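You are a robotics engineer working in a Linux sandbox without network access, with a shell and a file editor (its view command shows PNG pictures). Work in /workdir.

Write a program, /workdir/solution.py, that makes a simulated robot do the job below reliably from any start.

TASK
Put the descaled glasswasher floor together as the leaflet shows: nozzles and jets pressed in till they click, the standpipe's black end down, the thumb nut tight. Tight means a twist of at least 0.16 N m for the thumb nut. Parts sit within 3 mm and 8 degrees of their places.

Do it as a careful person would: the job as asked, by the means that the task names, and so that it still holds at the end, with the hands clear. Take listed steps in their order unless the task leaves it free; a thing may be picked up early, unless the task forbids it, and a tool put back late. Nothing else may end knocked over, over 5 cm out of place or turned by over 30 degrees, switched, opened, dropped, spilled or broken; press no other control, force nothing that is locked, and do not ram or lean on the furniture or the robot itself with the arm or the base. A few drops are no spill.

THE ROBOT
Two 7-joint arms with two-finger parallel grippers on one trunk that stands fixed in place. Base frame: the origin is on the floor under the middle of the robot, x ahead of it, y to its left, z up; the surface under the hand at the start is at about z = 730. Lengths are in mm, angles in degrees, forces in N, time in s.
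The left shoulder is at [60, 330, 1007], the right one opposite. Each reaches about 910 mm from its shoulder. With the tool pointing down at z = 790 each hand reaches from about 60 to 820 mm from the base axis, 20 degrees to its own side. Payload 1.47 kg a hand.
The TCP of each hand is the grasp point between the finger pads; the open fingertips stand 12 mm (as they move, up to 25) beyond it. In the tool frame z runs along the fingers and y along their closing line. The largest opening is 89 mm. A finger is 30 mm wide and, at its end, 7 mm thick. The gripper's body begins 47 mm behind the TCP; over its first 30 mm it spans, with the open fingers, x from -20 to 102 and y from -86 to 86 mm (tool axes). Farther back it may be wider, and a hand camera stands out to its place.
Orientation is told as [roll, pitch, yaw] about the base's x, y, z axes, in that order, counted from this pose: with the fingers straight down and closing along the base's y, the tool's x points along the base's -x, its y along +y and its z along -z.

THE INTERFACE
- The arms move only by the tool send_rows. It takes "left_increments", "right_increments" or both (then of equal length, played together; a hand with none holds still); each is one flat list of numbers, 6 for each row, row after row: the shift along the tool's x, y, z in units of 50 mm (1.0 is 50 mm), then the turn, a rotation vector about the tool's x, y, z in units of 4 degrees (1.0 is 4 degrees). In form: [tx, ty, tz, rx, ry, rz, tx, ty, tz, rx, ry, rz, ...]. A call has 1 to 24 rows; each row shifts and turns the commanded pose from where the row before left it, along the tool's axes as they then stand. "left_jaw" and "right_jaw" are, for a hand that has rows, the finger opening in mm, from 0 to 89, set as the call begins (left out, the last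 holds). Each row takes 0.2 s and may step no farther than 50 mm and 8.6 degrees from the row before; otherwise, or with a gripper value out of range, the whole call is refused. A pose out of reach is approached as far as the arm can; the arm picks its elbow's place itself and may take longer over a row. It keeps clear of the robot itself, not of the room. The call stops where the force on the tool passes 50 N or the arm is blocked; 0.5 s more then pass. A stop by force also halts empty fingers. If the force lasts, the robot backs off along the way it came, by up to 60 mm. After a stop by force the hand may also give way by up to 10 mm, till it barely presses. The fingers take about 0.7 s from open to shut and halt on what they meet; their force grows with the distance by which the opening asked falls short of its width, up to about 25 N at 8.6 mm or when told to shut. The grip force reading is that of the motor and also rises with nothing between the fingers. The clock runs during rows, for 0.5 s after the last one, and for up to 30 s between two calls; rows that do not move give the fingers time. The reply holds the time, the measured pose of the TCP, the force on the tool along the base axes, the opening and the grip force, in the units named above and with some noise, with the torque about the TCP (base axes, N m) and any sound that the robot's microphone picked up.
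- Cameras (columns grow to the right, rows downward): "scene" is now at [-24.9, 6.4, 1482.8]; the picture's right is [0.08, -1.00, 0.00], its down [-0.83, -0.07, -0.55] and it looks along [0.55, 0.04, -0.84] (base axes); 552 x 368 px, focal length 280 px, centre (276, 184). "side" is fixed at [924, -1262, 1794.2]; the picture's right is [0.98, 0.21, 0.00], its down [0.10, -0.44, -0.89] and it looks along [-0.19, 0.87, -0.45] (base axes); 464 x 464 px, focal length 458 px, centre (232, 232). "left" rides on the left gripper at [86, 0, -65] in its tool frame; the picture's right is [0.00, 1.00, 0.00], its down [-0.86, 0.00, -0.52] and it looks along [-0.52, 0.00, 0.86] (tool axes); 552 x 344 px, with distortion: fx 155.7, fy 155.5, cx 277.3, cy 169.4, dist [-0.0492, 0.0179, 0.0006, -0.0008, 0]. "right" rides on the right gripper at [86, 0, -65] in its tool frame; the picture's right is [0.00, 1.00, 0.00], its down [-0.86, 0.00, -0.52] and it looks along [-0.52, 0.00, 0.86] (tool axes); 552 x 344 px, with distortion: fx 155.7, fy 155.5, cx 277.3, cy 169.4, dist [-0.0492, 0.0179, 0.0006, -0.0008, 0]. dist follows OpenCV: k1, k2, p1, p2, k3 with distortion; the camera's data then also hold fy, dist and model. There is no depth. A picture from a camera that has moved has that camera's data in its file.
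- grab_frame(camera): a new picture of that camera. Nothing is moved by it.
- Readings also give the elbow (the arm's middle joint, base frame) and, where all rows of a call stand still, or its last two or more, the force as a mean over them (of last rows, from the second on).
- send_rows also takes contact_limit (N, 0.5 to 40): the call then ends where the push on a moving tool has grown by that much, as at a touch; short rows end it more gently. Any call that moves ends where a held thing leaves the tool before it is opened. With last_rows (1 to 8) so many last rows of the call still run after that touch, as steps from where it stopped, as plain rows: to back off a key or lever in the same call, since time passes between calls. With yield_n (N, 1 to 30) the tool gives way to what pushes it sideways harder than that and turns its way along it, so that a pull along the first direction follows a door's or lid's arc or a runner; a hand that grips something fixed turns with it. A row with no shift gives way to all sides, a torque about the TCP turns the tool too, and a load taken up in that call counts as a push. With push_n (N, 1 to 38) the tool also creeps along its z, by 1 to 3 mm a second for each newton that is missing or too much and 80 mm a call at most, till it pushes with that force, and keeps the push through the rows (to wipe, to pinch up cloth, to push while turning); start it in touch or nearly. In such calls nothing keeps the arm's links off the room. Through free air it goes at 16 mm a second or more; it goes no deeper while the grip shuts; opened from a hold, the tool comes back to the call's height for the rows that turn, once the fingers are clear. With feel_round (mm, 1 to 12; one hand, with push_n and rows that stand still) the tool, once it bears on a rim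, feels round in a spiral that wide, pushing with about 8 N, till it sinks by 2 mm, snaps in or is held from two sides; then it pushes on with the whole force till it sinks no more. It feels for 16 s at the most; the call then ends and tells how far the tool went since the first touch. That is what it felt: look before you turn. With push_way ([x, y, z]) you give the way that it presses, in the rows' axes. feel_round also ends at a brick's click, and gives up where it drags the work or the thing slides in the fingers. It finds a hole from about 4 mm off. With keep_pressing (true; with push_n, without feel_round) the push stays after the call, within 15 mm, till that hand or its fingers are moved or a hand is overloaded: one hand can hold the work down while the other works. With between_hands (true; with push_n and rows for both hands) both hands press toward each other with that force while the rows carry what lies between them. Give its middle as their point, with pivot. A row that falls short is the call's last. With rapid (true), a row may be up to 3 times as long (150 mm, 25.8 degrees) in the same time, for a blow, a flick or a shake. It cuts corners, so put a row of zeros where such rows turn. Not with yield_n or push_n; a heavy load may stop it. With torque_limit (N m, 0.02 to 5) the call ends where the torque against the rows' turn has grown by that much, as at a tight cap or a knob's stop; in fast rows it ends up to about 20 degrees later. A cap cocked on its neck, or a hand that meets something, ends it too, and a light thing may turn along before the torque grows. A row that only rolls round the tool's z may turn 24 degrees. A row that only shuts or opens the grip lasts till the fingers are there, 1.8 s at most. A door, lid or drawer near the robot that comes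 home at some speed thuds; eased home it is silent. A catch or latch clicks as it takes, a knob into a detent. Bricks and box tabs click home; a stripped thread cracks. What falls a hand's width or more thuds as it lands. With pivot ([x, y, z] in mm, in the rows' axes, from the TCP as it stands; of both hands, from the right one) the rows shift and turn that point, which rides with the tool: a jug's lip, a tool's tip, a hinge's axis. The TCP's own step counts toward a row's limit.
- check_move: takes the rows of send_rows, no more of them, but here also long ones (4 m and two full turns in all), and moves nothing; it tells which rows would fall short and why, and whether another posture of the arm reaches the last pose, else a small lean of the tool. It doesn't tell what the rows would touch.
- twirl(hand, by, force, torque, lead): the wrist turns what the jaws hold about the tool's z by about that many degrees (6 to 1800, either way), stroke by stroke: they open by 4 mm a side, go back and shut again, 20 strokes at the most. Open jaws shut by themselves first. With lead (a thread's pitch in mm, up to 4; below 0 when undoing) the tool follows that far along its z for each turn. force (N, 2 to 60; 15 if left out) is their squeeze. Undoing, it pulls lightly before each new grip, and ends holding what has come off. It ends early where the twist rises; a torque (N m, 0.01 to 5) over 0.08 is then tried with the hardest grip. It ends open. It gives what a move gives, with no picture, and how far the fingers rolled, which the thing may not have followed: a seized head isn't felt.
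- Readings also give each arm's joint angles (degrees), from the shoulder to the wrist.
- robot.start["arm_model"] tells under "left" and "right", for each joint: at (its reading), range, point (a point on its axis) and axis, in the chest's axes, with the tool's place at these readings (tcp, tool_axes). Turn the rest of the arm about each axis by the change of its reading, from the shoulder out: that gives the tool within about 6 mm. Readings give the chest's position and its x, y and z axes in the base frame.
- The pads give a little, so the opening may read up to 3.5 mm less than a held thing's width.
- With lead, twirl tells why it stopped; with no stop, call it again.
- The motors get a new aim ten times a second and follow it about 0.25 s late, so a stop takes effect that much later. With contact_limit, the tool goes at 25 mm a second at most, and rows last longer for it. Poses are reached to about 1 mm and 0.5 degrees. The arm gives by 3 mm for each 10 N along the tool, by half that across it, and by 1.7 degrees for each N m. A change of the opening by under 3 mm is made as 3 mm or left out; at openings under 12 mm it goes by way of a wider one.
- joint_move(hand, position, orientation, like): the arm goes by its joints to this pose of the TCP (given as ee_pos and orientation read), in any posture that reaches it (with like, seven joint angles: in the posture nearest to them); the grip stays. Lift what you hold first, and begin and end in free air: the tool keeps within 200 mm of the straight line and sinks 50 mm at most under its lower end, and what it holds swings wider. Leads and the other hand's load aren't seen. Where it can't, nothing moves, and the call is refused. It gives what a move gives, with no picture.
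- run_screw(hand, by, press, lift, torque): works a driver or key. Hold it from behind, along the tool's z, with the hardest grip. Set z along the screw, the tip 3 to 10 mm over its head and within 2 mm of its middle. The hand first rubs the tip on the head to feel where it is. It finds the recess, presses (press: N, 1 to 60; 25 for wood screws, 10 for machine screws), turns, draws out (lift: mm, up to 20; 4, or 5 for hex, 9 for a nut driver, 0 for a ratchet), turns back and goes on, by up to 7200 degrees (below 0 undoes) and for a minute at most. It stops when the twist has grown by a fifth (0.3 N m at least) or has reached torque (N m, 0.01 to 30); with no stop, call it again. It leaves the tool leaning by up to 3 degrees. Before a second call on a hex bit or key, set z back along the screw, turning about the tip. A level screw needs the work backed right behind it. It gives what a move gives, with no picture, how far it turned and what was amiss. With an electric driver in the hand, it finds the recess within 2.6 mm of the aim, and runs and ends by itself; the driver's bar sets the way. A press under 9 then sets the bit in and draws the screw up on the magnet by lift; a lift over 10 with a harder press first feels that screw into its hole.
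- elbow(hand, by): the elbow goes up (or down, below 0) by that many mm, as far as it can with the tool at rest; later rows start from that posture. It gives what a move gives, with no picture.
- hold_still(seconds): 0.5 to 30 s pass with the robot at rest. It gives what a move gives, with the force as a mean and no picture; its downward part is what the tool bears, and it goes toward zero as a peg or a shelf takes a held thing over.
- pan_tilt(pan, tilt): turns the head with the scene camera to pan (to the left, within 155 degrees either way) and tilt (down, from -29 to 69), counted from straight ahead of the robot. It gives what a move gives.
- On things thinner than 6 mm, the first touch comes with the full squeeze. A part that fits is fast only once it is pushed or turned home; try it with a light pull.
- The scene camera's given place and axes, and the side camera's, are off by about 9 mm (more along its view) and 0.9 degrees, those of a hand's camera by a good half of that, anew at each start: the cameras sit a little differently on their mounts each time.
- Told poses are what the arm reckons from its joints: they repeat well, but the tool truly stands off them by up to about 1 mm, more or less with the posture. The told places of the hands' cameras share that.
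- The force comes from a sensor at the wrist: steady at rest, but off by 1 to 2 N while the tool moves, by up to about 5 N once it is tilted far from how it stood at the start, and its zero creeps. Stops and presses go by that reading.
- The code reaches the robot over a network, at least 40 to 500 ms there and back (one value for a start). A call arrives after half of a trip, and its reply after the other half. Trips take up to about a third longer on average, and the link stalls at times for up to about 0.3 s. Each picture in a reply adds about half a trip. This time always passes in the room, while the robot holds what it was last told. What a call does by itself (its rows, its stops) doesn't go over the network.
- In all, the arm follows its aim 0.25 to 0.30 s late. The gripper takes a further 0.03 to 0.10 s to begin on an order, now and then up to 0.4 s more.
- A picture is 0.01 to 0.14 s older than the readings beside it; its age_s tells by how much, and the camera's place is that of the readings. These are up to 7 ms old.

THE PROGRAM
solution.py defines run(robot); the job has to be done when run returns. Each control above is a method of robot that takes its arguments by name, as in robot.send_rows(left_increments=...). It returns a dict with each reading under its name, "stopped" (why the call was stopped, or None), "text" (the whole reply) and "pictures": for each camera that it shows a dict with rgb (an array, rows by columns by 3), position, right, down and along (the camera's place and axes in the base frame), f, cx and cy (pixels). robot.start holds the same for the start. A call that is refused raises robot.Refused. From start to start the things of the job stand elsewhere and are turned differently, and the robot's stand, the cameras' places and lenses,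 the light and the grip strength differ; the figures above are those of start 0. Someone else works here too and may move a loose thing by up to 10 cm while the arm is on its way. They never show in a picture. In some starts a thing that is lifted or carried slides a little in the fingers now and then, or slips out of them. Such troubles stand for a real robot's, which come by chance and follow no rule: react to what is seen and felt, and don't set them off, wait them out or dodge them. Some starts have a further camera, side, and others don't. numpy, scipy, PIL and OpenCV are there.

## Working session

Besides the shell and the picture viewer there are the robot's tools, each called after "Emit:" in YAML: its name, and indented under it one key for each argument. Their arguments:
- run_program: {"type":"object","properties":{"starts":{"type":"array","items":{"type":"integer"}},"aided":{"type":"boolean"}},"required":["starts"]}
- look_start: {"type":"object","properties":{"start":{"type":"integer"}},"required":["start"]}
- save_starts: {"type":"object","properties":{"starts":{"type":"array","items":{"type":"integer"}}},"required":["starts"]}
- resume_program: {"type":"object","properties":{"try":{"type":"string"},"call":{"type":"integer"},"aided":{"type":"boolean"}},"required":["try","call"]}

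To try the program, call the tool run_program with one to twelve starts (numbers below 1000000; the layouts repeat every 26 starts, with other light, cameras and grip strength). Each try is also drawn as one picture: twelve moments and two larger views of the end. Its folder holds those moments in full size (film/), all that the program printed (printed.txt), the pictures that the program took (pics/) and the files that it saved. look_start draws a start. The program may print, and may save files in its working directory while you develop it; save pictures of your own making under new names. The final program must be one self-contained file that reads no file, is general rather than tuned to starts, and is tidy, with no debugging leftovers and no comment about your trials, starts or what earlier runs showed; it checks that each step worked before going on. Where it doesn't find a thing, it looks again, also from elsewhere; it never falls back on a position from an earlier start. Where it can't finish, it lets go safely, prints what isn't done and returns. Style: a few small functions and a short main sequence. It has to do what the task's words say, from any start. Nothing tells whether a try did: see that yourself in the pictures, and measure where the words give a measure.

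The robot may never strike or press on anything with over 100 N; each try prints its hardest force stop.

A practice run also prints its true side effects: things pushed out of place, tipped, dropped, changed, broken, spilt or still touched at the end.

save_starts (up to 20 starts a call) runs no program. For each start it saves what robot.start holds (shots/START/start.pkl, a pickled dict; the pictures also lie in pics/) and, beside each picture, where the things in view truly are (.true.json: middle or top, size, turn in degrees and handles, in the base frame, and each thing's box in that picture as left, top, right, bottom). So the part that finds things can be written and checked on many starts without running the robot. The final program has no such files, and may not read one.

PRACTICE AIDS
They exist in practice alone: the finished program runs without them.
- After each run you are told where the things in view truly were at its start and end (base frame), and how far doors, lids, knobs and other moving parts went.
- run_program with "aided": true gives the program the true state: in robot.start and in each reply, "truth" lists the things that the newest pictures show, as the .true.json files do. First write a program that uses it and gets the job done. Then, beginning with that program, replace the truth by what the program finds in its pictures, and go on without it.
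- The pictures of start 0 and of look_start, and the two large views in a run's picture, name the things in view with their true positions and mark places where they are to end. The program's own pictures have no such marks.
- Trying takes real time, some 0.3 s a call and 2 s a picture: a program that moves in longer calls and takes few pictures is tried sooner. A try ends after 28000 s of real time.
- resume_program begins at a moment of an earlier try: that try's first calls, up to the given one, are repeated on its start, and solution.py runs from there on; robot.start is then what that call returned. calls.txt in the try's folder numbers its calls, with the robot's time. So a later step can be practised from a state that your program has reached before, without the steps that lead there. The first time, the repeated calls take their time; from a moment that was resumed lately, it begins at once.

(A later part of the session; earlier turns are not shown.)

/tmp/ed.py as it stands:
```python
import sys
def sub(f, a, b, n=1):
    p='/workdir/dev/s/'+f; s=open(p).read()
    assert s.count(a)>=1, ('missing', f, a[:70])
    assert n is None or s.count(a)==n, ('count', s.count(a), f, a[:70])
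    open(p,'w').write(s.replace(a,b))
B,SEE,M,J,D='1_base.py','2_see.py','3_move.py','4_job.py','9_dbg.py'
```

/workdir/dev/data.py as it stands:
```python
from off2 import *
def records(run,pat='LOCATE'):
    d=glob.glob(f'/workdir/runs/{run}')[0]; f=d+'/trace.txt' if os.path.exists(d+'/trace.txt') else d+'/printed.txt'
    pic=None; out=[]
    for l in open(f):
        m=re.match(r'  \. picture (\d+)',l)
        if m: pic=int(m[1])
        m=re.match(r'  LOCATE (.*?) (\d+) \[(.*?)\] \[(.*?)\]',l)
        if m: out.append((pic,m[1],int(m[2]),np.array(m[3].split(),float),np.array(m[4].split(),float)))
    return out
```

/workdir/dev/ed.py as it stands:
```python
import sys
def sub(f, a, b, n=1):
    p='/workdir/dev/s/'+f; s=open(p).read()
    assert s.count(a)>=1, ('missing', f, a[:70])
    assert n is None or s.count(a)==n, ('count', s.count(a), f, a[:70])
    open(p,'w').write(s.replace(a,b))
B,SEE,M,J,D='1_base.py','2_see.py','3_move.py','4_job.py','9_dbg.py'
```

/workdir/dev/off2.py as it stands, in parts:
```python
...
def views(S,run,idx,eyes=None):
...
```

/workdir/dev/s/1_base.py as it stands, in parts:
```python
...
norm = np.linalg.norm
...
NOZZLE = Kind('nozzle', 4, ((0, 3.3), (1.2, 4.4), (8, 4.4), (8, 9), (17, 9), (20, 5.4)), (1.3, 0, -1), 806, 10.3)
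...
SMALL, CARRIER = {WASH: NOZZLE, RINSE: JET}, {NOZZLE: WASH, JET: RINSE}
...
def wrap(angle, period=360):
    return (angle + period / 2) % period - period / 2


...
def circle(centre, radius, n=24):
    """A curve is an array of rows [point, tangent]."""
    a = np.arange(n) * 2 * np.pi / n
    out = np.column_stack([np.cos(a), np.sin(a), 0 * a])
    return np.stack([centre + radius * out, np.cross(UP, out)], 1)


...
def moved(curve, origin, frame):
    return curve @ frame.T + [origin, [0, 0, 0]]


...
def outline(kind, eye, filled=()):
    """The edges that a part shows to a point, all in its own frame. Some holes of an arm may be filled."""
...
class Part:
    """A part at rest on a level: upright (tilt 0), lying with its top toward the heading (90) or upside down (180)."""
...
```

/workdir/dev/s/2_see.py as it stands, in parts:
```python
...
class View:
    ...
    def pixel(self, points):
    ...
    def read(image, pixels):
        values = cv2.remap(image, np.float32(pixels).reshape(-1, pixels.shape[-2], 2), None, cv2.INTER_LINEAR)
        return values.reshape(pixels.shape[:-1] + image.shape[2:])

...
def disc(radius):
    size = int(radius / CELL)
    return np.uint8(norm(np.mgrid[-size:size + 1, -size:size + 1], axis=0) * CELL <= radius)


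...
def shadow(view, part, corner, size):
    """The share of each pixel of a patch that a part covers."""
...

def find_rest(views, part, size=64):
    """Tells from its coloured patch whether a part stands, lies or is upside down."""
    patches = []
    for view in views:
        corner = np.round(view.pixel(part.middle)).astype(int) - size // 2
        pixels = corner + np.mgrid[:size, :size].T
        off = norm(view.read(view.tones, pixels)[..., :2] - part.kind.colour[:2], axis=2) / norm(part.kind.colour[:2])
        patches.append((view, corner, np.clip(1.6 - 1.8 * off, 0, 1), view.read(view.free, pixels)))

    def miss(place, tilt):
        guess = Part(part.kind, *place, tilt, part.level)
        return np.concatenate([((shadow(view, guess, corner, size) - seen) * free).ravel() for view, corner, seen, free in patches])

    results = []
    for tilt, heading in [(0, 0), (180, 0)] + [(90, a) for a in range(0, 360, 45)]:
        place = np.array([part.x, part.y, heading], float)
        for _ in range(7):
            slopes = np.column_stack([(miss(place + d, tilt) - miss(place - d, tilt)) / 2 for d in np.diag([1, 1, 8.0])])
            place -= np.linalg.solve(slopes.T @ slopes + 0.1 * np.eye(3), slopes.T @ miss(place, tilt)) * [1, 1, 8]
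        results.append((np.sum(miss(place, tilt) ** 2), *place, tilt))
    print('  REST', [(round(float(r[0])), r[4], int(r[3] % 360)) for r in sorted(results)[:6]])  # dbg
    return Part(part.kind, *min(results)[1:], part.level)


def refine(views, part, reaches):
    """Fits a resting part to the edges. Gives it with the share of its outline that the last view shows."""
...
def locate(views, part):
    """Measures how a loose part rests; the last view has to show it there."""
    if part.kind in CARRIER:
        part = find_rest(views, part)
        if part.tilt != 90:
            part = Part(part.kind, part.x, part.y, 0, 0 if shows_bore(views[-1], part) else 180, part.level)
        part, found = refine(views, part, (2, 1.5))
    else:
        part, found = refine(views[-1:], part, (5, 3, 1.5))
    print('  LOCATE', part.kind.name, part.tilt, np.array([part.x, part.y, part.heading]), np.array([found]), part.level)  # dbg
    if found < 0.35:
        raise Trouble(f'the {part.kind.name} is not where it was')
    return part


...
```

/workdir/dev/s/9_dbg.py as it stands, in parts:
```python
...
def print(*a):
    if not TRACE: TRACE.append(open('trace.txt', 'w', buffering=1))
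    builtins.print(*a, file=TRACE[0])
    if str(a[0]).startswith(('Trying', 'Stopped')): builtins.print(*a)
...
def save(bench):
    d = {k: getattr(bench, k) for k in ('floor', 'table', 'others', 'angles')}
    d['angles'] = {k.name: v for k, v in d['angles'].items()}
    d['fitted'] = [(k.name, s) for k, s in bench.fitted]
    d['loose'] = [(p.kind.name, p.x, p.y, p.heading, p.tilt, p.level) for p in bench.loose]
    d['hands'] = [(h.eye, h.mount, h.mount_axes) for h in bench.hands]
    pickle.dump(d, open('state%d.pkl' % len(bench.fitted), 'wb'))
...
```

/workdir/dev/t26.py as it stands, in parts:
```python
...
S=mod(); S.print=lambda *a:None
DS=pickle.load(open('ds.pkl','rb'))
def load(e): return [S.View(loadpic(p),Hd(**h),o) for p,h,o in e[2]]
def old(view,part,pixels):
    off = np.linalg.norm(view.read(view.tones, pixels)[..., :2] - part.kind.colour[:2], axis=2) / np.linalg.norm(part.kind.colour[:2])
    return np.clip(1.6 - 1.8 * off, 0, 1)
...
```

```bash
cd /workdir/dev && cp -r s s_029b && python3 - <<'E'
from ed import *
sub(SEE,'''def find_rest(views, part, size=64):
    """Tells from its coloured patch whether a part stands, lies or is upside down."""
    patches = []
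    for view in views:
        corner = np.round(view.pixel(part.middle)).astype(int) - size // 2
        pixels = corner + np.mgrid[:size, :size].T
        off = norm(view.read(view.tones, pixels)[..., :2] - part.kind.colour[:2], axis=2) / norm(part.kind.colour[:2])
        patches.append((view, corner, np.clip(1.6 - 1.8 * off, 0, 1), view.read(view.free, pixels)))
''','''def find_rest(views, part, size=64):
    """Tells from its coloured patch whether a nozzle or jet stands, lies or is upside down."""
    patches, channel = [], 0 if part.kind is NOZZLE else 1
    for view in views:
        corner = np.round(view.pixel(part.middle)).astype(int) - size // 2
        pixels = corner + np.mgrid[:size, :size].T
        rgb = view.read(view.rgb, pixels)
        tint = (rgb[..., channel] - np.delete(rgb, channel, 2).max(2)) / (rgb.sum(2) + 60)
        full = max(np.percentile(tint[size // 3:-size // 3, size // 3:-size // 3], 93), 0.03)
        patches.append((view, corner, np.clip((tint / full - 0.27) / 0.35, 0, 1), view.read(view.free, pixels)))
''')
sub(SEE,'''        part, found = refine(views, part, (2, 1.5))
    else:
        part, found = refine(views[-1:], part, (5, 3, 1.5))
''','''    part, found = refine(views[-1:], part, (2, 1.5) if part.kind in CARRIER else (5, 3, 1.5))
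''')
E
cat > t27.py <<'E'
from t26 import *
import multiprocessing as mp
def job(e):
    V=load(e); out=[]
    for v in V: v.hand.eye=np.r_[v.hand.eye[:7],0,0]
    r0=e[1][0]; part=S.Part(S.NOZZLE if r0[1]=='nozzle' else S.JET,*(r0[3]+[1,-1,0]))
    log=[]; S.print=lambda *a:log.append(a)
    for vs in ([V[0]],[V[0],V[-1]]):
        log.clear()
        try: part=S.locate(vs,part)
        except S.Trouble: pass
        rest=[a for a in log if a[0]=='  REST'][0][1]; loc=[a for a in log if a[0]=='  LOCATE'][0]
        out.append((loc[2],loc[3],float(loc[4][0]),rest))
    return e[0],e[1][-1],out
if __name__=='__main__':
    R=mp.Pool(2).map(job,DS); pickle.dump(R,open('t27.pkl','wb'))
    for run,r,out in R:
        a,b=out
        marg=lambda o:next((x[0] for x in o[3] if (x[1]==90)!=(o[0]==90)),999)/max(o[3][0][0],1)
        flag=a[0]!=b[0] or b[0]!=r[2] or b[2]<0.5 or a[2]<0.5 or np.linalg.norm(b[1][:2]-r[3][:2])>0.8 or marg(b)<1.3 or (b[0]==90 and abs(S.wrap(a[1][2]-b[1][2]))>10)
        if flag: print(run,r[0],r[1],'was',r[2],r[3],r[4],'now',a[0],a[1],round(a[2],2),round(marg(a),1),'|',b[0],b[1],round(b[2],2),round(marg(b),1))
    print(np.percentile([o[2][1][2] for o in R],[0,5,50]),np.percentile([o[2][0][2] for o in R],[0,5,50]))
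E
time python3 t27.py
```

```text
027_start3 62 jet was 90 [700.16 322.4  102.6 ] [0.62 0.81] now 180 [698.72 323.71  -0.  ] 0.62 1.3 | 180 [700.06 322.84   0.  ] 0.65 1.2
027_start3 67 jet was 90 [432.52 535.46  55.11] [0.52 0.8 ] now 180 [433.03 537.72  -0.  ] 0.54 1.5 | 180 [432.71 536.13   0.  ] 0.57 1.2
027_start3 72 jet was 90 [573.22 539.68 134.34] [0.66 0.67] now 180 [571.47 540.66  -0.  ] 0.57 1.2 | 0 [574.79 538.58  -0.  ] 0.64 1.2
027_start3 77 jet was 90 [405.45 343.92   8.24] [0.81 0.88] now 180 [408.27 344.04   0.  ] 0.5 1.1 | 180 [407.71 344.06   0.  ] 0.58 1.3
027_start3 79 jet was 90 [445.76 330.63 269.62] [0.74 0.81] now 180 [445.43 328.08   0.  ] 0.52 1.5 | 180 [445.95 330.2    0.  ] 0.61 1.3
028_start0 36 nozzle was 0 [439.95 532.72  38.88] [0.85 0.72] now 0 [439.96 532.61   0.  ] 0.85 1.5 | 0 [439.38 532.81   0.  ] 0.71 1.2
028_start0 40 nozzle was 0 [596.91 523.56 -36.66] [0.84 0.68] now 0 [596.91 523.49   0.  ] 0.83 1.2 | 0 [596.17 523.67   0.  ] 0.72 1.1
028_start0 46 nozzle was 0 [621.6  470.16   0.54] [0.76 0.8 ] now 180 [618.81 469.61   0.  ] 0.89 1.2 | 180 [618.4  469.45  -0.  ] 0.88 1.2
028_start0 56 nozzle was 0 [622.83 469.19  -5.29] [0.82 0.78] now 180 [620.14 468.65   0.  ] 0.86 1.3 | 180 [619.81 468.58  -0.  ] 0.86 1.1
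028_start0 73 nozzle was 180 [437.69 250.22 -13.26] [0.82 0.8 ] now 180 [438.06 249.94   0.  ] 0.81 1.2 | 180 [437.78 250.31  -0.  ] 0.81 1.1
028_start0 78 nozzle was 0 [309.35 503.3    1.77] [0.83 0.66] now 0 [309.24 503.21  -0.  ] 0.84 1.5 | 0 [308.93 503.5    0.  ] 0.65 1.2
028_start0 90 jet was 90 [671.77 539.29 254.2 ] [0.78 0.8 ] now 180 [670.73 536.79  -0.  ] 0.7 1.9 | 180 [670.96 537.43   0.  ] 0.6 1.4
028_start0 95 jet was 90 [652.57 240.75 241.82] [0.78 0.89] now 180 [651.05 238.67  -0.  ] 0.73 1.5 | 180 [652.05 239.81   0.  ] 0.71 1.3
028_start0 100 jet was 90 [317.66 456.49  35.51] [0.84 0.79] now 180 [319.61 457.51  -0.  ] 0.51 1.3 | 180 [318.96 458.82  -0.  ] 0.39 1.0
028_start0 102 jet was 90 [434.73 532.55 241.58] [0.82 0.87] now 180 [433.24 530.6    0.  ] 0.68 1.8 | 180 [434.22 531.47  -0.  ] 0.7 1.4
028_start0 107 jet was 90 [313.13 362.42  77.34] [0.88 0.83] now 180 [313.25 364.76   0.  ] 0.6 1.5 | 180 [313.21 362.98   0.  ] 0.62 1.3
028_start10 62 jet was 90 [463.24 165.55   8.49] [0.69 0.87] now 180 [465.58 165.62   0.  ] 0.65 1.1 | 180 [464.6  165.51  -0.  ] 0.78 1.1
028_start10 67 jet was 90 [637.3  430.57  22.06] [0.81 0.92] now 180 [639.17 430.47  -0.  ] 0.59 1.2 | 180 [639.28 431.91  -0.  ] 0.65 1.3
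028_start10 69 jet was 90 [641.03 449.9   89.78] [0.77 0.9 ] now 180 [640.73 452.13  -0.  ] 0.7 1.4 | 180 [641.32 451.52  -0.  ] 0.77 1.3
028_start10 74 jet was 90 [777.33 252.52 214.54] [0.84 0.86] now 180 [775.06 251.14   0.  ] 0.82 1.5 | 180 [774.69 251.     0.  ] 0.71 1.5
028_start10 76 jet was 90 [680.07 213.06 181.11] [0.86 0.91] now 180 [677.61 213.36   0.  ] 0.65 1.1 | 180 [678.4  213.44  -0.  ] 0.66 1.1
028_start10 81 jet was 90 [466.49 291.88 134.54] [0.73 0.85] now 90 [466.18 291.56 132.71] 0.81 1.4 | 90 [466.49 292.45 134.3 ] 0.89 1.1
028_start10 89 jet was 90 [466.56 291.62 134.69] [0.88 0.92] now 90 [466.4  291.65 135.37] 0.88 1.4 | 90 [466.45 292.24 132.51] 0.95 1.1
028_start11 44 nozzle was 90 [554.05 374.17 267.14] [0.87 0.94] now 90 [553.67 374.38 267.31] 0.89 1.1 | 90 [553.62 374.29 267.13] 0.93 1.0
028_start11 50 nozzle was 0 [487.44 366.27   8.31] [1.   0.72] now 0 [487.1  366.44   0.  ] 1.0 1.5 | 0 [487.  366.9  -0. ] 0.71 1.3
028_start11 54 nozzle was 0 [769.33 262.73  19.56] [1.  0.8] now 0 [769.05 262.92   0.  ] 1.0 1.4 | 0 [769.05 263.32   0.  ] 0.79 1.3
028_start11 59 nozzle was 180 [554.98 195.43  -0.17] [0.86 0.87] now 180 [554.86 195.64  -0.  ] 0.8 1.2 | 180 [555.02 195.76   0.  ] 0.87 1.2
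028_start11 72 jet was 90 [457.58 193.18 227.06] [0.82 0.93] now 180 [455.54 191.61  -0.  ] 0.73 1.5 | 180 [456.66 192.61   0.  ] 0.78 1.3
028_start11 77 jet was 90 [761.05 380.43 330.41] [0.9  0.94] now 90 [760.3  380.33 330.26] 0.96 1.0 | 180 [762.06 379.52  -0.  ] 0.66 1.1
028_start11 82 jet was 90 [613.94 386.95 317.88] [0.88 0.92] now 90 [613.24 387.15 317.62] 0.93 1.1 | 90 [613.89 386.64 -41.25] 0.94 1.0
028_start11 87 jet was 90 [803.67  47.48  53.57] [0.91 0.82] now 180 [804.99  50.25  -0.  ] 0.57 1.4 | 180 [806.21  50.21  -0.  ] 0.5 1.1
028_start11 89 jet was 90 [677.26 128.47 120.42] [0.77 0.88] now 90 [677.09 128.3  121.05] 0.93 1.1 | 180 [677.04 129.7    0.  ] 0.71 1.1
028_start2 43 nozzle was 0 [640.58 480.64  -7.25] [0.99 0.81] now 0 [640.43 480.94   0.  ] 0.99 1.5 | 0 [640.13 480.97   0.  ] 0.83 1.2
028_start2 57 nozzle was 0 [791.   294.01  -2.71] [0.96 0.85] now 0 [789.17 292.68   0.  ] 0.53 1.5 | 0 [790.32 294.49   0.  ] 0.94 1.4
028_start2 69 jet was 90 [450.98 404.86 168.49] [0.9 0.8] now 90 [451.02 405.33 168.84] 0.98 1.0 | 90 [450.07 405.28 167.65] 0.91 1.0
028_start2 74 jet was 90 [464.91 360.44 172.66] [0.93 0.89] now 90 [464.88 360.53 172.41] 0.94 1.1 | 180 [462.84 361.11  -0.  ] 0.74 1.0
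028_start2 76 jet was 90 [479.45 288.86 179.96] [0.85 0.92] now 180 [476.35 288.63  -0.  ] 0.57 1.1 | 90 [479.44 289.24 179.74] 0.92 1.0
028_start2 91 jet was 0 [ 719.91 -230.37    4.21] [0.55 0.62] now 0 [ 718.58 -228.11    0.  ] 0.48 1.9 | 0 [ 720.21 -229.98    0.  ] 0.64 1.8
028_start2 95 jet was 90 [427.44 371.97 192.17] [0.8  0.83] now 90 [427.43 372.1  191.86] 0.82 1.1 | 90 [426.62 372.57 192.81] 0.93 1.0
028_start2 114 jet was 90 [836.06 330.73 203.11] [0.92 0.75] now 180 [833.97 330.07   0.  ] 0.65 1.4 | 180 [833.11 330.16   0.  ] 0.71 1.5
028_start2 116 jet was 90 [721.2  288.64 179.18] [0.84 0.9 ] now 90 [721.19 288.8  178.27] 0.86 1.0 | 180 [719.32 289.12  -0.  ] 0.61 1.0
028_start5 36 nozzle was 0 [448.15 524.08 -26.89] [0.84 0.67] now 0 [448.23 523.92   0.  ] 0.88 1.6 | 0 [447.51 524.16  -0.  ] 0.66 1.3
028_start5 40 nozzle was 0 [539.83 550.92   4.68] [0.9 0.7] now 0 [539.84 550.84  -0.  ] 0.89 1.6 | 0 [539.32 550.99  -0.  ] 0.7 1.2
028_start5 44 nozzle was 0 [458.15 370.86  -6.66] [0.85 0.66] now 0 [456.66 369.29  -0.  ] 0.48 1.7 | 0 [458.   371.12   0.  ] 0.66 1.3
028_start5 60 jet was 90 [771.09 428.14  93.66] [0.78 0.79] now 180 [770.45 430.     0.  ] 0.6 1.2 | 180 [771.09 427.99   0.  ] 0.56 1.2
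028_start5 65 jet was 90 [455.04 201.7  214.52] [0.87 0.89] now 180 [452.7  200.57  -0.  ] 0.71 1.4 | 180 [454.46 201.47   0.  ] 0.67 1.2
028_start5 71 jet was 90 [455.58 433.92 336.84] [0.7  0.88] now 90 [455.24 433.17 -23.35] 0.81 1.3 | 90 [455.51 434.04 -23.71] 0.95 1.1
028_start5 76 jet was 90 [801.31 345.04 204.36] [0.88 0.88] now 180 [798.77 343.86   0.  ] 0.69 1.8 | 180 [798.54 344.07   0.  ] 0.77 1.8
028_start5 78 jet was 90 [720.8  333.25 179.64] [0.8  0.84] now 180 [717.65 333.52  -0.  ] 0.52 1.2 | 180 [719.91 333.58   0.  ] 0.64 1.1
028_start8 40 nozzle was 0 [725.6  545.45 -50.42] [0.79 0.65] now 0 [725.99 545.31   0.  ] 0.79 1.5 | 0 [725.35 545.21   0.  ] 0.66 1.2
028_start8 48 nozzle was 0 [901.99 408.75  -9.27] [0.92 0.79] now 0 [902.36 408.48   0.  ] 0.94 1.1 | 0 [901.62 408.72  -0.  ] 0.78 1.2
028_start8 61 jet was 90 [492.09 203.75   2.97] [0.72 0.92] now 180 [494.86 203.59   0.  ] 0.63 1.6 | 180 [493.7  203.42  -0.  ] 0.68 1.4
028_start8 63 jet was 90 [487.06 268.68 113.62] [0.74 0.77] now 90 [486.96 268.52 114.92] 0.72 1.1 | 180 [486.49 269.25  -0.  ] 0.65 1.0
028_start8 68 jet was 90 [515.8  429.76 276.46] [0.78 0.8 ] now 180 [516.66 426.58   0.  ] 0.47 1.4 | 180 [516.38 427.76   0.  ] 0.61 1.2
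028_start8 73 jet was 90 [559.48 248.99 238.87] [0.78 0.78] now 180 [558.15 246.69  -0.  ] 0.59 1.6 | 180 [559.48 248.23  -0.  ] 0.6 1.3
028_start8 78 jet was 90 [708.24 499.88 174.66] [0.75 0.84] now 180 [705.59 499.76  -0.  ] 0.44 1.3 | 180 [706.96 500.19  -0.  ] 0.69 1.2
028_start8 86 jet was 90 [708.32 500.1  174.65] [0.85 0.82] now 180 [705.17 501.23  -0.  ] 0.5 1.2 | 180 [707.71 500.06  -0.  ] 0.68 1.2
029_start12 36 nozzle was 0 [721.71 439.87  -0.  ] [0.82] now 0 [721.74 439.57  -0.  ] 0.98 1.3 | 0 [721.08 440.15  -0.  ] 0.81 1.2
029_start12 40 nozzle was 0 [739.75 495.86  -0.  ] [0.88] now 0 [739.76 495.88   0.  ] 0.96 1.5 | 0 [739.24 495.95  -0.  ] 0.84 1.2
029_start12 44 nozzle was 0 [769.04 439.35  -0.  ] [0.86] now 0 [769.06 439.41  -0.  ] 1.0 1.5 | 0 [768.63 439.42   0.  ] 0.9 1.3
029_start12 48 nozzle was 0 [372.3  379.96   0.  ] [0.68] now 0 [371.34 378.24   0.  ] 0.5 1.2 | 0 [371.54 380.26  -0.  ] 0.7 1.7
029_start12 60 jet was 90 [746.92 381.47  74.73] [0.92] now 180 [747.79 383.95  -0.  ] 0.74 1.5 | 180 [746.99 382.61   0.  ] 0.71 1.3
029_start12 65 jet was 90 [580.22 526.84 153.42] [0.88] now 90 [580.27 526.99 152.41] 0.9 1.1 | 180 [579.05 527.31   0.  ] 0.64 1.1
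029_start12 70 jet was 90 [392.87 434.15 285.6 ] [0.93] now 180 [392.61 431.4    0.  ] 0.45 1.1 | 180 [393.09 432.99  -0.  ] 0.78 1.1
029_start12 75 jet was 90 [383.84 268.2  131.07] [0.89] now 90 [383.81 268.11 130.76] 0.87 1.3 | 90 [383.69 268.6  130.36] 0.91 1.1
029_start13 42 nozzle was 0 [432.4  196.72  -0.  ] [0.72] now 0 [430.45 195.37   0.  ] 0.51 1.5 | 0 [431.87 196.97   0.  ] 0.66 1.1
029_start13 50 nozzle was 0 [475.76 207.05  -0.  ] [0.77] now 0 [473.9 205.5   0. ] 0.58 1.7 | 0 [473.38 207.27   0.  ] 0.51 1.7
029_start13 66 jet was 90 [426.87 146.34 189.61] [0.94] now 180 [424.02 146.44  -0.  ] 0.52 1.2 | 180 [425.85 146.75  -0.  ] 0.68 1.1
029_start13 73 jet was 90 [625.74 173.87  56.57] [0.78] now 180 [627.46 176.44  -0.  ] 0.7 1.3 | 180 [627.04 176.15  -0.  ] 0.55 1.0
029_start13 82 jet was 90 [625.88 174.14  56.62] [0.9] now 180 [627.53 176.54  -0.  ] 0.73 1.5 | 180 [626.46 174.84  -0.  ] 0.77 1.3
029_start13 87 jet was 90 [734.91 338.11 296.26] [0.94] now 90 [734.67 338.23 297.05] 0.98 1.0 | 90 [734.72 338.22 297.58] 0.94 1.0
029_start13 96 jet was 90 [602.14 128.96 151.54] [0.75] now 90 [602.05 129.09 149.74] 0.94 1.3 | 90 [601.78 129.46 151.64] 0.87 1.0
029_start13 101 jet was 90 [653.67 344.54 256.05] [0.89] now 180 [652.94 342.61  -0.  ] 0.79 1.7 | 180 [653.23 343.3   -0.  ] 0.65 1.4
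029_start14 44 nozzle was 0 [424.   342.88   0.  ] [0.72] now 0 [424.1  342.67   0.  ] 0.87 1.6 | 0 [423.69 342.72   0.  ] 0.7 1.2
029_start14 48 nozzle was 0 [313.96 329.46   0.  ] [0.83] now 0 [312.63 327.71  -0.  ] 0.44 1.7 | 0 [314.18 329.35   0.  ] 0.81 1.4
029_start14 60 jet was 90 [670.55 497.23 364.49] [0.89] now 180 [673.26 497.89   0.  ] 0.41 1.2 | 180 [671.5  497.19  -0.  ] 0.62 1.3
029_start14 62 jet was 90 [614.33 386.15 -50.42] [0.89] now 90 [614.38 385.8  309.23] 0.83 1.1 | 90 [614.42 386.16 309.42] 0.89 1.0
029_start14 67 jet was 90 [676.74 488.6  300.08] [0.87] now 90 [676.63 488.5  301.06] 0.94 1.1 | 180 [677.6  487.41  -0.  ] 0.69 1.0
029_start14 75 jet was 90 [632.79 530.17 312.75] [0.94] now 90 [632.96 529.95 313.62] 0.91 1.0 | 180 [634.12 528.95   0.  ] 0.62 1.0
029_start14 80 jet was 90 [711.31 264.26 117.65] [0.74] now 180 [709.83 267.75   0.  ] 0.67 1.1 | 180 [710.2  266.97  -0.  ] 0.51 1.2
029_start14 82 jet was 90 [679.91 250.24  91.35] [0.91] now 180 [679.2  252.09   0.  ] 0.57 1.1 | 180 [679.63 251.89   0.  ] 0.67 1.1
029_start14 87 jet was 90 [288.87 417.41 292.03] [0.87] now 180 [289.62 413.91   0.  ] 0.57 1.0 | 180 [289.54 416.08   0.  ] 0.77 1.0
029_start15 36 nozzle was 0 [439.05 161.14   0.  ] [0.33] now 0 [439.38 160.81   0.  ] 0.92 1.8 | 180 [438.98 159.59  -0.  ] 0.75 1.7
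029_start15 44 nozzle was 0 [439.25 161.     0.  ] [0.47] now 0 [439.54 160.7    0.  ] 0.92 2.0 | 0 [439.4  160.42  -0.  ] 0.43 1.6
029_start15 52 nozzle was 0 [610.29 441.51   0.  ] [0.96] now 0 [610.75 441.22  -0.  ] 1.0 1.1 | 0 [610.65 441.29   0.  ] 0.96 1.2
029_start15 68 jet was 90 [438.85 -95.97 133.03] [0.9] now 180 [437.85 -93.99   0.  ] 0.54 1.1 | 180 [437.62 -95.54  -0.  ] 0.71 1.1
029_start15 73 jet was 90 [797.41 199.53 261.7 ] [0.81] now 180 [797.74 196.16  -0.  ] 0.64 2.0 | 180 [797.1  195.43   0.  ] 0.6 1.7
029_start15 75 jet was 90 [716.27 210.36 240.11] [0.92] now 180 [715.53 208.04  -0.  ] 0.82 1.5 | 180 [716.35 209.    -0.  ] 0.76 1.3
029_start15 80 jet was 90 [449.52 300.83   1.35] [0.92] now 180 [451.46 300.99  -0.  ] 0.46 1.2 | 180 [451.72 300.67  -0.  ] 0.6 1.3
029_start15 82 jet was 90 [483.44 209.75 270.09] [0.92] now 180 [484.58 207.1   -0.  ] 0.6 1.1 | 180 [484.17 208.42  -0.  ] 0.78 1.1
029_start15 87 jet was 90 [859.35 271.16 159.59] [0.58] now 180 [857.33 271.45  -0.  ] 0.51 1.5 | 180 [857.24 272.02  -0.  ] 0.82 1.6
029_start15 89 jet was 90 [680.29 213.53 180.28] [0.9] now 180 [678.06 212.77   0.  ] 0.58 1.5 | 180 [679.13 213.18  -0.  ] 0.69 1.4
029_start16 36 nozzle was 0 [491.04 307.71   0.  ] [0.51] now 0 [489.08 307.5    0.  ] 0.48 1.7 | 0 [490.48 309.31  -0.  ] 0.62 1.3
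029_start16 40 nozzle was 0 [792.88 376.8   -0.  ] [0.43] now 0 [792.19 378.1   -0.  ] 0.88 1.5 | 0 [792.11 378.53  -0.  ] 0.72 1.3
029_start16 44 nozzle was 0 [863.57 198.69   0.  ] [0.35] now 0 [863.65 200.25   0.  ] 1.0 1.5 | 0 [863.13 200.9    0.  ] 0.88 1.5
029_start16 52 nozzle was 0 [863.44 198.75   0.  ] [0.66] now 0 [863.64 200.33   0.  ] 1.0 1.6 | 0 [863.46 200.5    0.  ] 0.94 1.6
029_start16 68 jet was 90 [502.42 129.14 225.06] [0.85] now 180 [500.62 128.91  -0.  ] 0.63 1.5 | 180 [500.59 129.59  -0.  ] 0.61 1.3
029_start16 73 jet was 90 [563.85 425.25  18.85] [0.89] now 180 [566.02 426.77  -0.  ] 0.55 1.4 | 0 [565.2  426.91   0.  ] 0.55 1.4
029_start16 75 jet was 90 [562.48 409.51 272.48] [0.86] now 180 [561.32 407.82  -0.  ] 0.57 1.4 | 180 [561.2  409.02   0.  ] 0.69 1.2
029_start16 80 jet was 90 [673.89 376.   157.55] [0.39] now 180 [670.53 379.27  -0.  ] 0.5 1.1 | 180 [672.8  377.61   0.  ] 0.68 1.1
029_start16 85 jet was 90 [836.99 -66.23  35.86] [0.72] now 180 [839.09 -63.34   0.  ] 0.49 1.1 | 180 [839.4  -65.47   0.  ] 0.7 1.2
029_start16 89 jet was 180 [558.97 171.33  -0.  ] [0.54] now 180 [561.22 171.33   0.  ] 0.53 1.2 | 180 [561.82 173.64   0.  ] 0.61 1.2
029_start16 98 jet was 90 [559.57 173.51  62.78] [0.84] now 180 [561.07 174.19   0.  ] 0.6 1.5 | 180 [560.93 173.02   0.  ] 0.61 1.2
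029_start16 108 jet was 90 [502.61 181.8  304.71] [0.79] now 90 [500.68 182.12 303.  ] 0.75 1.1 | 90 [500.75 182.31 302.89] 0.83 1.0
029_start19 36 nozzle was 0 [448.25 122.81   0.  ] [0.67] now 0 [448.   122.74   0.  ] 0.74 1.9 | 0 [448.01 122.98  -0.  ] 0.67 1.3
029_start19 40 nozzle was 0 [508.16 311.44   0.  ] [0.67] now 180 [506.78 310.46   0.  ] 0.83 1.6 | 0 [507.76 311.51  -0.  ] 0.67 1.2
029_start19 44 nozzle was 0 [689.79 425.65  -0.  ] [0.71] now 0 [689.7  425.38  -0.  ] 0.86 1.5 | 0 [689.29 425.71   0.  ] 0.71 1.3
029_start19 61 jet was 90 [533.19 239.31  57.16] [0.85] now 180 [533.35 240.74   0.  ] 0.53 1.7 | 180 [533.79 240.4    0.  ] 0.65 1.3
029_start19 66 jet was 90 [523.3  367.63  47.85] [0.85] now 180 [525.05 369.77  -0.  ] 0.72 1.9 | 180 [524.21 368.56   0.  ] 0.64 1.3
029_start19 71 jet was 90 [711.01 229.05  18.32] [0.8] now 180 [713.31 229.73   0.  ] 0.68 1.7 | 180 [712.54 229.76  -0.  ] 0.72 1.4
029_start19 76 jet was 90 [884.52 306.47 188.37] [0.92] now 180 [881.54 305.93  -0.  ] 0.73 1.9 | 180 [881.23 306.02  -0.  ] 0.81 2.0
029_start19 78 jet was 90 [720.21 411.87 180.82] [0.84] now 180 [717.   410.71  -0.  ] 0.58 1.5 | 180 [718.94 412.02  -0.  ] 0.64 1.3
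029_start20 60 jet was 90 [402.51 -46.64 176.07] [0.91] now 180 [399.42 -46.46  -0.  ] 0.75 1.6 | 180 [401.03 -47.01  -0.  ] 0.67 1.3
029_start20 65 jet was 90 [813.37 349.79  33.06] [0.82] now 180 [815.93 350.98  -0.  ] 0.6 1.4 | 180 [816.14 350.94   0.  ] 0.67 1.4
029_start20 67 jet was 90 [725.33 368.98  90.09] [0.81] now 180 [724.92 371.25  -0.  ] 0.55 1.2 | 180 [725.39 369.6    0.  ] 0.68 1.2
029_start20 72 jet was 90 [522.48 381.3   44.67] [0.8] now 180 [524.51 383.13   0.  ] 0.61 1.4 | 180 [523.22 382.07  -0.  ] 0.69 1.2
029_start20 77 jet was 90 [410.44 396.01 361.66] [0.88] now 90 [410.53 395.49   1.42] 0.87 1.2 | 180 [412.69 395.51  -0.  ] 0.68 1.1
029_start20 79 jet was 90 [442.24 409.1   90.1 ] [0.68] now 180 [442.18 411.4   -0.  ] 0.6 1.3 | 180 [441.79 409.43   0.  ] 0.65 1.2
029_start30 35 nozzle was 90 [364.44  54.75 209.47] [0.3] now 0 [363.69  54.35   0.  ] 0.52 1.5 | 0 [363.63  54.33   0.  ] 0.52 1.5
029_start30 55 nozzle was 90 [363.48  54.69 206.21] [0.32] now 0 [363.84  54.62  -0.  ] 0.52 1.3 | 0 [363.94  54.52   0.  ] 0.48 1.4
029_start30 67 nozzle was 90 [364.52  54.33 196.2 ] [0.56] now 0 [365.72  54.4   -0.  ] 0.67 1.5 | 0 [365.52  54.19  -0.  ] 0.71 1.7
029_start30 81 nozzle was 90 [366.14  55.01 280.2 ] [0.46] now 0 [367.31  55.52  -0.  ] 0.82 2.0 | 0 [365.94  54.35   0.  ] 0.7 1.6
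029_start30 97 nozzle was 90 [366.57  54.25 281.23] [0.38] now 0 [367.51  55.49  -0.  ] 0.84 2.3 | 0 [365.76  54.62   0.  ] 0.65 1.5
029_start32 45 nozzle was 0 [719.25 458.23  -0.  ] [0.8] now 0 [720.36 457.4   -0.  ] 0.98 1.5 | 0 [719.73 458.07   0.  ] 0.8 1.3
029_start32 53 nozzle was 0 [500.45 500.32   0.  ] [0.23] now 0 [501.06 500.72   0.  ] 0.92 1.3 | 0 [500.48 501.99  -0.  ] 0.72 1.3
029_start32 61 nozzle was 0 [500.4  500.29  -0.  ] [0.19] now 0 [501.04 500.68  -0.  ] 0.96 1.3 | 0 [500.52 501.89   0.  ] 0.76 1.2
029_start32 71 nozzle was 0 [500.15 502.57  -0.  ] [0.69] now 0 [501.22 500.81   0.  ] 0.94 1.3 | 0 [500.7  502.26  -0.  ] 0.71 1.2
029_start32 75 nozzle was 0 [450.09 469.56  -0.  ] [0.84] now 0 [451.08 468.84   0.  ] 0.98 1.3 | 0 [450.56 469.68   0.  ] 0.82 1.2
029_start32 89 nozzle was 0 [481.34 208.74  -0.  ] [0.19] now 0 [481.99 208.5    0.  ] 0.9 1.6 | 0 [482.4 209.6   0. ] 0.74 1.3
029_start32 99 nozzle was 0 [481.35 208.67  -0.  ] [0.19] now 0 [482.  208.5   0. ] 0.88 1.6 | 0 [482.25 209.66   0.  ] 0.74 1.3
029_start32 111 nozzle was 0 [481.47 208.7   -0.  ] [0.24] now 0 [480.11 207.07   0.  ] 0.55 1.7 | 0 [482.47 209.36   0.  ] 0.73 1.3
029_start32 125 nozzle was 0 [481.57 209.06  -0.  ] [0.37] now 0 [482.19 208.79   0.  ] 0.9 1.6 | 0 [482.42 209.49   0.  ] 0.73 1.3
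029_start35 40 nozzle was 0 [621.5  186.51   0.  ] [0.88] now 0 [619.58 185.97   0.  ] 0.47 1.9 | 0 [621.05 185.98   0.  ] 0.86 1.7
029_start35 76 jet was 90 [696.5  176.51 285.39] [0.93] now 90 [696.01 176.63 285.94] 0.96 1.2 | 90 [696.29 176.48 285.53] 0.93 1.1
029_start35 95 jet was 90 [747.36 174.84  75.37] [0.95] now 180 [747.19 177.11   0.  ] 0.53 1.2 | 180 [747.85 176.45  -0.  ] 0.7 1.1
029_start35 100 jet was 90 [488.17 359.45 192.32] [0.94] now 180 [485.47 359.19   0.  ] 0.66 1.2 | 180 [486.4  359.31   0.  ] 0.66 1.1
029_start35 105 jet was 90 [655.84 460.19 371.5 ] [0.92] now 180 [657.65 460.37  -0.  ] 0.63 1.1 | 180 [657.06 460.7   -0.  ] 0.82 1.2
029_start35 107 jet was 90 [636.75 451.63 269.73] [0.94] now 180 [636.46 449.32  -0.  ] 0.54 1.1 | 180 [636.65 450.23   0.  ] 0.68 1.0
029_start35 116 jet was 90 [598.72 130.5  149.48] [0.91] now 90 [598.81 130.68 149.83] 0.92 1.2 | 180 [597.34 131.65   0.  ] 0.69 1.0
[0.39 0.56 0.71] [0.41 0.48 0.76]
real	0m49.796s
user	1m37.872s
sys	0m0.647s
```

```bash
cd /workdir/dev && cat > t28.py <<'E'
from t26 import *
import multiprocessing as mp, cv2, sys
norm=np.linalg.norm
def m_old(view,part,px,rgb): return old(view,part,px)
def m_norm(lo,w):
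    def f(view,part,px,rgb):
        k=0 if part.kind is S.NOZZLE else 1
        t=(rgb[...,k]-np.delete(rgb,k,2).max(2))/(rgb.sum(2)+60)
        full=max(np.percentile(t[21:-21,21:-21],93),0.03)
        return np.clip((t/full-lo)/w,0,1)
    return f
def m_bg(lo,w,c=60,mean=False):
    def f(view,part,px,rgb):
        k=0 if part.kind is S.NOZZLE else 1
        o=np.delete(rgb,k,2); t=np.float32((rgb[...,k]-(o.mean(2) if mean else o.max(2)))/(rgb.sum(2)+c))
        t=cv2.morphologyEx(t,cv2.MORPH_TOPHAT,S.disc(28))
        full=np.percentile(t[21:-21,21:-21],93)
        return np.clip((t/full-lo)/w,0,1)
    return f
VAR=eval(sys.argv[1])
def rest(views,part,f,size=64):
    patches=[]
    for view in views:
        corner=np.round(view.pixel(part.middle)).astype(int)-size//2; px=corner+np.mgrid[:size,:size].T
        patches.append((view,corner,f(view,part,px,view.read(view.rgb,px)),view.read(view.free,px)))
    def miss(place,tilt):
        g=S.Part(part.kind,*place,tilt,part.level)
        return np.concatenate([((S.shadow(v,g,c,size)-seen)*fr).ravel() for v,c,seen,fr in patches])
    res=[]
    for tilt,h in [(0,0),(180,0)]+[(90,a) for a in range(0,360,90)]:
        place=np.array([part.x,part.y,h+(part.heading if tilt==90 else 0)],float)
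        for _ in range(5):
            sl=np.column_stack([(miss(place+d,tilt)-miss(place-d,tilt))/2 for d in np.diag([1,1,8.0])])
            place-=np.linalg.solve(sl.T@sl+0.1*np.eye(3),sl.T@miss(place,tilt))*[1,1,8]
        res.append((np.sum(miss(place,tilt)**2),*place,tilt))
    return np.array(res)
def label(e):
    r=e[1][-1]
    if e[0]=='029_start30' and r[1]=='nozzle': return 0
    if e[0]=='029_start16' and r[0]==89: return 90
    return r[2]
def job(e):
    V=load(e)
    for v in V: v.hand.eye=np.r_[v.hand.eye[:7],0,0]
    r=e[1][-1]; part=S.Part(S.NOZZLE if r[1]=='nozzle' else S.JET,*(r[3]+[1,-1,0])); out=[]
    for name,f in VAR.items():
        o=[]
        for vs in ([V[0]],[V[0],V[-1]]):
            R=rest(vs,part,f); ly=R[2:][R[2:,0].argmin()]; st=R[:2,0].min()
            d=(st-ly[0])*(1 if label(e)==90 else -1); flip=0
            if label(e)==90 and r[2]==90:
                wrong=[x[0] for x in R[2:] if abs(S.wrap(x[3]-r[3][2]))>60]; right=[x[0] for x in R[2:] if abs(S.wrap(x[3]-r[3][2]))<=20]
                flip=min(wrong+[999])-min(right+[9999])
            else: flip=999
            o.append((d,flip,min(st,ly[0])))
        out.append(o)
    return out
if __name__=='__main__':
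    R=np.array(mp.Pool(2).map(job,DS)); L=np.array([label(e) for e in DS])==90
    for i,name in enumerate(VAR):
        for j in (0,1):
            print(name,j,'lying',np.sort(R[L,i,j,0])[[0,1,2,5,40]].round(),'standing',np.sort(R[~L,i,j,0])[[0,1,2,5,40]].round(),'flip',np.sort(R[L,i,j,1])[[0,1,2,5,40]].round(),'res',np.median(R[:,i,j,2]).round(), 'worst',[(DS[k][0],DS[k][1][-1][0]) for k in np.argsort(R[:,i,j,0])[:2]])
E
time python3 t28.py "dict(old=m_old,n1=m_norm(0,.4),n2=m_norm(-.1,.5),b1=m_bg(.1,.5),b2=m_bg(.1,.7),b3=m_bg(.1,.5,600),b4=m_bg(.1,.5,60,True))"
```

```text
old 0 lying [-1.  2.  6. 11. 21.] standing [-10. -10.  -8.  -4.  11.] flip [-5. -4.  2.  4. 17.] res 17.0 worst [('029_start30', 35), ('029_start30', 55)]
old 1 lying [-5.  5. 10. 18. 29.] standing [-24. -19.  -8.   9.  27.] flip [ 9. 12. 14. 17. 27.] res 42.0 worst [('029_start30', 55), ('029_start30', 35)]
n1 0 lying [-14. -11.  -9.  -7.   3.] standing [ 2.  2.  4.  6. 14.] flip [ 3.  9. 11. 12. 20.] res 17.0 worst [('029_start19', 76), ('029_start19', 66)]
n1 1 lying [-29. -13. -13.  -9.   2.] standing [ 8. 11. 16. 19. 29.] flip [11. 12. 12. 16. 25.] res 37.0 worst [('029_start19', 76), ('029_start19', 66)]
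n2 0 lying [-13.  -8.  -7.  -5.   5.] standing [ 1.  1.  2.  6. 13.] flip [ 3. 11. 11. 13. 20.] res 15.0 worst [('029_start19', 76), ('029_start19', 66)]
n2 1 lying [-26. -12. -11.  -7.   5.] standing [ 2.  7. 14. 20. 30.] flip [13. 13. 14. 17. 25.] res 33.0 worst [('029_start19', 76), ('029_start19', 66)]
b1 0 lying [ 6.  8.  9.  9. 17.] standing [ 3.  4.  4.  9. 12.] flip [ 5. 13. 15. 17. 23.] res 5.0 worst [('029_start30', 35), ('029_start30', 67)]
b1 1 lying [-3.  7. 10. 11. 23.] standing [ 6.  7. 16. 18. 29.] flip [18. 19. 19. 22. 30.] res 19.0 worst [('029_start16', 89), ('029_start30', 35)]
b2 0 lying [ 0.  0.  1.  3. 11.] standing [ 5.  5.  5.  9. 12.] flip [ 6. 12. 12. 14. 20.] res 6.0 worst [('029_start19', 66), ('028_start0', 90)]
b2 1 lying [-7. -2. -0.  0. 12.] standing [10. 11. 15. 17. 26.] flip [16. 16. 16. 17. 26.] res 20.0 worst [('029_start16', 89), ('028_start0', 90)]
b3 0 lying [ 9. 10. 11. 13. 20.] standing [ 5.  6.  6.  8. 11.] flip [ 9. 14. 15. 17. 23.] res 5.0 worst [('029_start30', 35), ('029_start30', 45)]
b3 1 lying [ 5. 17. 18. 19. 29.] standing [11. 14. 15. 18. 29.] flip [20. 21. 22. 23. 30.] res 12.0 worst [('029_start16', 89), ('029_start30', 35)]
b4 0 lying [ 8.  8.  9. 11. 19.] standing [ 3.  4.  4.  9. 12.] flip [ 4. 15. 15. 17. 23.] res 3.0 worst [('029_start30', 45), ('029_start30', 55)]
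b4 1 lying [ 5. 13. 15. 16. 27.] standing [ 6.  8. 15. 18. 28.] flip [19. 21. 21. 23. 31.] res 10.0 worst [('029_start16', 89), ('029_start30', 55)]
real	2m4.882s
user	4m6.126s
sys	0m0.564s
```

```bash
cd /workdir/dev && time python3 t28.py "dict(l1=m_bg(.1,.5,1e6),l2=m_bg(.1,.5,1e6,True),l3=m_bg(.15,.55,1e6,True),l4=m_bg(.15,.5,600,True),l5=m_bg(.15,.5,1e6))" | cut -c1-150
```

```text
l1 0 lying [ 9. 13. 13. 15. 22.] standing [ 4.  6.  6.  8. 11.] flip [11. 14. 14. 17. 22.] res 8.0 worst [('028_start2', 110), ('029_start30', 55)]
l1 1 lying [14. 20. 22. 24. 33.] standing [11. 13. 14. 16. 29.] flip [19. 22. 22. 23. 30.] res 20.0 worst [('029_start16', 56), ('029_start30', 35)]
l2 0 lying [ 9. 11. 12. 14. 22.] standing [ 6.  7.  8.  8. 11.] flip [12. 14. 16. 17. 24.] res 4.0 worst [('029_start30', 55), ('029_start16', 44)]
l2 1 lying [-4. 15. 17. 18. 30.] standing [12. 14. 14. 16. 29.] flip [20. 22. 23. 24. 33.] res 10.0 worst [('029_start16', 89), ('029_start16', 56)]
l3 0 lying [ 6.  8.  8.  9. 17.] standing [ 7.  8.  8.  9. 11.] flip [12. 14. 14. 16. 23.] res 3.0 worst [('029_start19', 66), ('029_start30', 55)]
l3 1 lying [-7.  8.  8.  9. 23.] standing [15. 18. 18. 18. 29.] flip [19. 20. 21. 23. 31.] res 9.0 worst [('029_start16', 89), ('029_start19', 71)]
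l4 0 lying [ 6.  9.  9. 10. 18.] standing [ 8.  8.  8. 10. 12.] flip [11. 14. 15. 17. 23.] res 3.0 worst [('029_start19', 66), ('029_start30', 55)]
l4 1 lying [-5. 10. 11. 13. 25.] standing [14. 16. 17. 19. 29.] flip [20. 21. 22. 23. 32.] res 10.0 worst [('029_start16', 89), ('029_start19', 71)]
l5 0 lying [10. 11. 11. 12. 20.] standing [ 6.  7.  8.  9. 12.] flip [12. 14. 14. 17. 23.] res 4.0 worst [('029_start30', 55), ('029_start30', 35)]
l5 1 lying [ 8. 17. 17. 19. 29.] standing [14. 15. 18. 18. 30.] flip [19. 21. 22. 23. 30.] res 11.0 worst [('029_start16', 89), ('029_start30', 55)]
real	1m33.626s
user	3m4.257s
sys	0m0.648s
```

```bash
cd /workdir/dev && python3 - <<'E'
from ed import *
sub(SEE,'''        tint = (rgb[..., channel] - np.delete(rgb, channel, 2).max(2)) / (rgb.sum(2) + 60)
        full = max(np.percentile(tint[size // 3:-size // 3, size // 3:-size // 3], 93), 0.03)
        patches.append((view, corner, np.clip((tint / full - 0.27) / 0.35, 0, 1), view.read(view.free, pixels)))
''','''        tint = cv2.morphologyEx(rgb[..., channel] - np.delete(rgb, channel, 2).max(2), cv2.MORPH_TOPHAT, disc(28))
        full = max(np.percentile(tint[size // 3:-size // 3, size // 3:-size // 3], 93), 15)
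        patches.append((view, corner, np.clip(2 * tint / full - 0.3, 0, 1), view.read(view.free, pixels)))
''')
E
cat > t27.py <<'E'
from t26 import *
import multiprocessing as mp
def job(e):
    V=load(e); out=[]
    for v in V: v.hand.eye=np.r_[v.hand.eye[:7],0,0]
    r0=e[1][0]; part=S.Part(S.NOZZLE if r0[1]=='nozzle' else S.JET,*(r0[3]+[1,-1,0]))
    log=[]; S.print=lambda *a:log.append(a)
    for vs in ([V[0]],[V[0],V[-1]]):
        log.clear(); m=S.find_rest(vs,part)
        try: part=S.locate(vs,part)
        except S.Trouble: pass
        rest=[a for a in log if a[0]=='  REST'][0][1]; loc=[a for a in log if a[0]=='  LOCATE'][0]; bore=[a[1] for a in log if a[0]=='  BORE']
        out.append((loc[2],loc[3],float(loc[4][0]),rest,np.array([m.x,m.y,m.heading]),bore))
    return e[0],e[1][-1],out
if __name__=='__main__':
    R=mp.Pool(2).map(job,DS); pickle.dump(R,open('t27.pkl','wb')); n=0
    for run,r,out in R:
        a,b=out
        flag=a[0]!=b[0] or b[0]!=r[2] or b[2]<0.55 or a[2]<0.55 or np.linalg.norm(b[1][:2]-b[4][:2])>1.2 or (b[0]==90 and abs(S.wrap(a[1][2]-b[1][2]))>10)
        if flag and n<30: n+=1; print(run[4:],r[0],r[1],'was',r[2],r[3][:2],'now',a[0],(a[1]-r[3])[:2],round(a[2],2),a[5],'|',b[0],(b[1]-r[3])[:2],round(b[2],2),b[5],'mask',(b[4]-r[3])[:2])
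    print(np.percentile([o[2][1][2] for o in R],[0,5,50]),np.percentile([o[2][0][2] for o in R],[0,5,50]))
E
time python3 t27.py
```

```text
start0 46 nozzle was 0 [621.6  470.16] now 180 [-2.83 -0.51] 0.89 [1.24] | 180 [-3.25 -0.71] 0.88 [1.09] mask [-3.21 -0.63]
start0 56 nozzle was 0 [622.83 469.19] now 180 [-2.69 -0.55] 0.86 [1.14] | 180 [-3.04 -0.63] 0.86 [1.08] mask [-3.12 -0.67]
start2 91 jet was 0 [ 719.91 -230.37] now 0 [-0.07  0.69] 0.55 [0.52] | 0 [0.26 0.38] 0.64 [0.65] mask [-0.26  0.56]
start15 36 nozzle was 0 [439.05 161.14] now 0 [ 0.35 -0.32] 0.94 [0.32] | 180 [-0.08 -1.55] 0.75 [0.96] mask [-0.83 -1.4 ]
start16 56 nozzle was 0 [653.36 223.78] now 0 [0.44 3.32] 0.73 [0.52] | 0 [ 0.16 -0.12] 1.0 [0.44] mask [-0.65  0.87]
start16 89 jet was 180 [558.97 171.33] now 90 [ 1.54 -1.6 ] 0.73 [] | 90 [2.23 1.34] 0.82 [] mask [ 1.53 -0.7 ]
start30 35 nozzle was 90 [364.44  54.75] now 0 [ 1.46 -0.41] 0.76 [0.36] | 0 [ 1.53 -0.41] 0.76 [0.37] mask [ 0.56 -0.32]
start30 55 nozzle was 90 [363.48  54.69] now 0 [ 2.23 -0.17] 0.75 [0.37] | 0 [ 2.22 -0.16] 0.75 [0.37] mask [ 1.42 -0.15]
start30 67 nozzle was 90 [364.52  54.33] now 0 [1.44 0.05] 0.75 [0.39] | 0 [ 1.02 -0.11] 0.68 [0.45] mask [ 0.29 -0.29]
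start30 81 nozzle was 90 [366.14  55.01] now 0 [1.17 0.53] 0.8 [0.43] | 0 [-0.18 -0.64] 0.7 [0.45] mask [ 1.19 -0.17]
start30 97 nozzle was 90 [366.57  54.25] now 0 [0.95 1.24] 0.84 [0.43] | 0 [-0.81  0.29] 0.67 [0.45] mask [0.91 0.74]
[0.64 0.67 0.83] [0.55 0.73 0.88]
real	1m38.493s
user	3m13.226s
sys	0m0.570s
```

```bash
cd /workdir/dev && cat > t29.py <<'E'
from t26 import *
import cv2
e=[e for e in DS if e[0]=='029_start15' and e[1][-1][0]==36][0]; V=load(e)
for v in V: v.hand.eye=np.r_[v.hand.eye[:7],0,0]
part=S.Part(S.NOZZLE,*e[1][-1][3]); row=[]
for v in V:
    m=S.find_rest(V,part); p,f=S.refine([v],S.Part(S.NOZZLE,m.x,m.y),(2,1.5)); print(p.x,p.y,f)
    c=np.round(v.pixel(part.middle)).astype(int)-24
    im=cv2.resize(v.rgb[c[1]:c[1]+48,c[0]:c[0]+48],(480,480),interpolation=cv2.INTER_CUBIC).clip(0,255).astype('uint8').copy()
    for q in v.pixel(S.moved(S.outline(S.NOZZLE,v.told-p.origin),p.origin,p.frame)[:,0]): cv2.circle(im,tuple(np.round((q-c+.5)*10).astype(int)),2,(255,255,0),-1)
    row.append(im)
os.remove('/tmp/a.png'); Image.fromarray(np.hstack(row)).save('/tmp/a.png')
E
python3 t29.py
```

```text
439.3807412091077 160.78714511377623 0.9607843137254902
438.3871074182028 159.30696880545696 0.4423076923076923
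```

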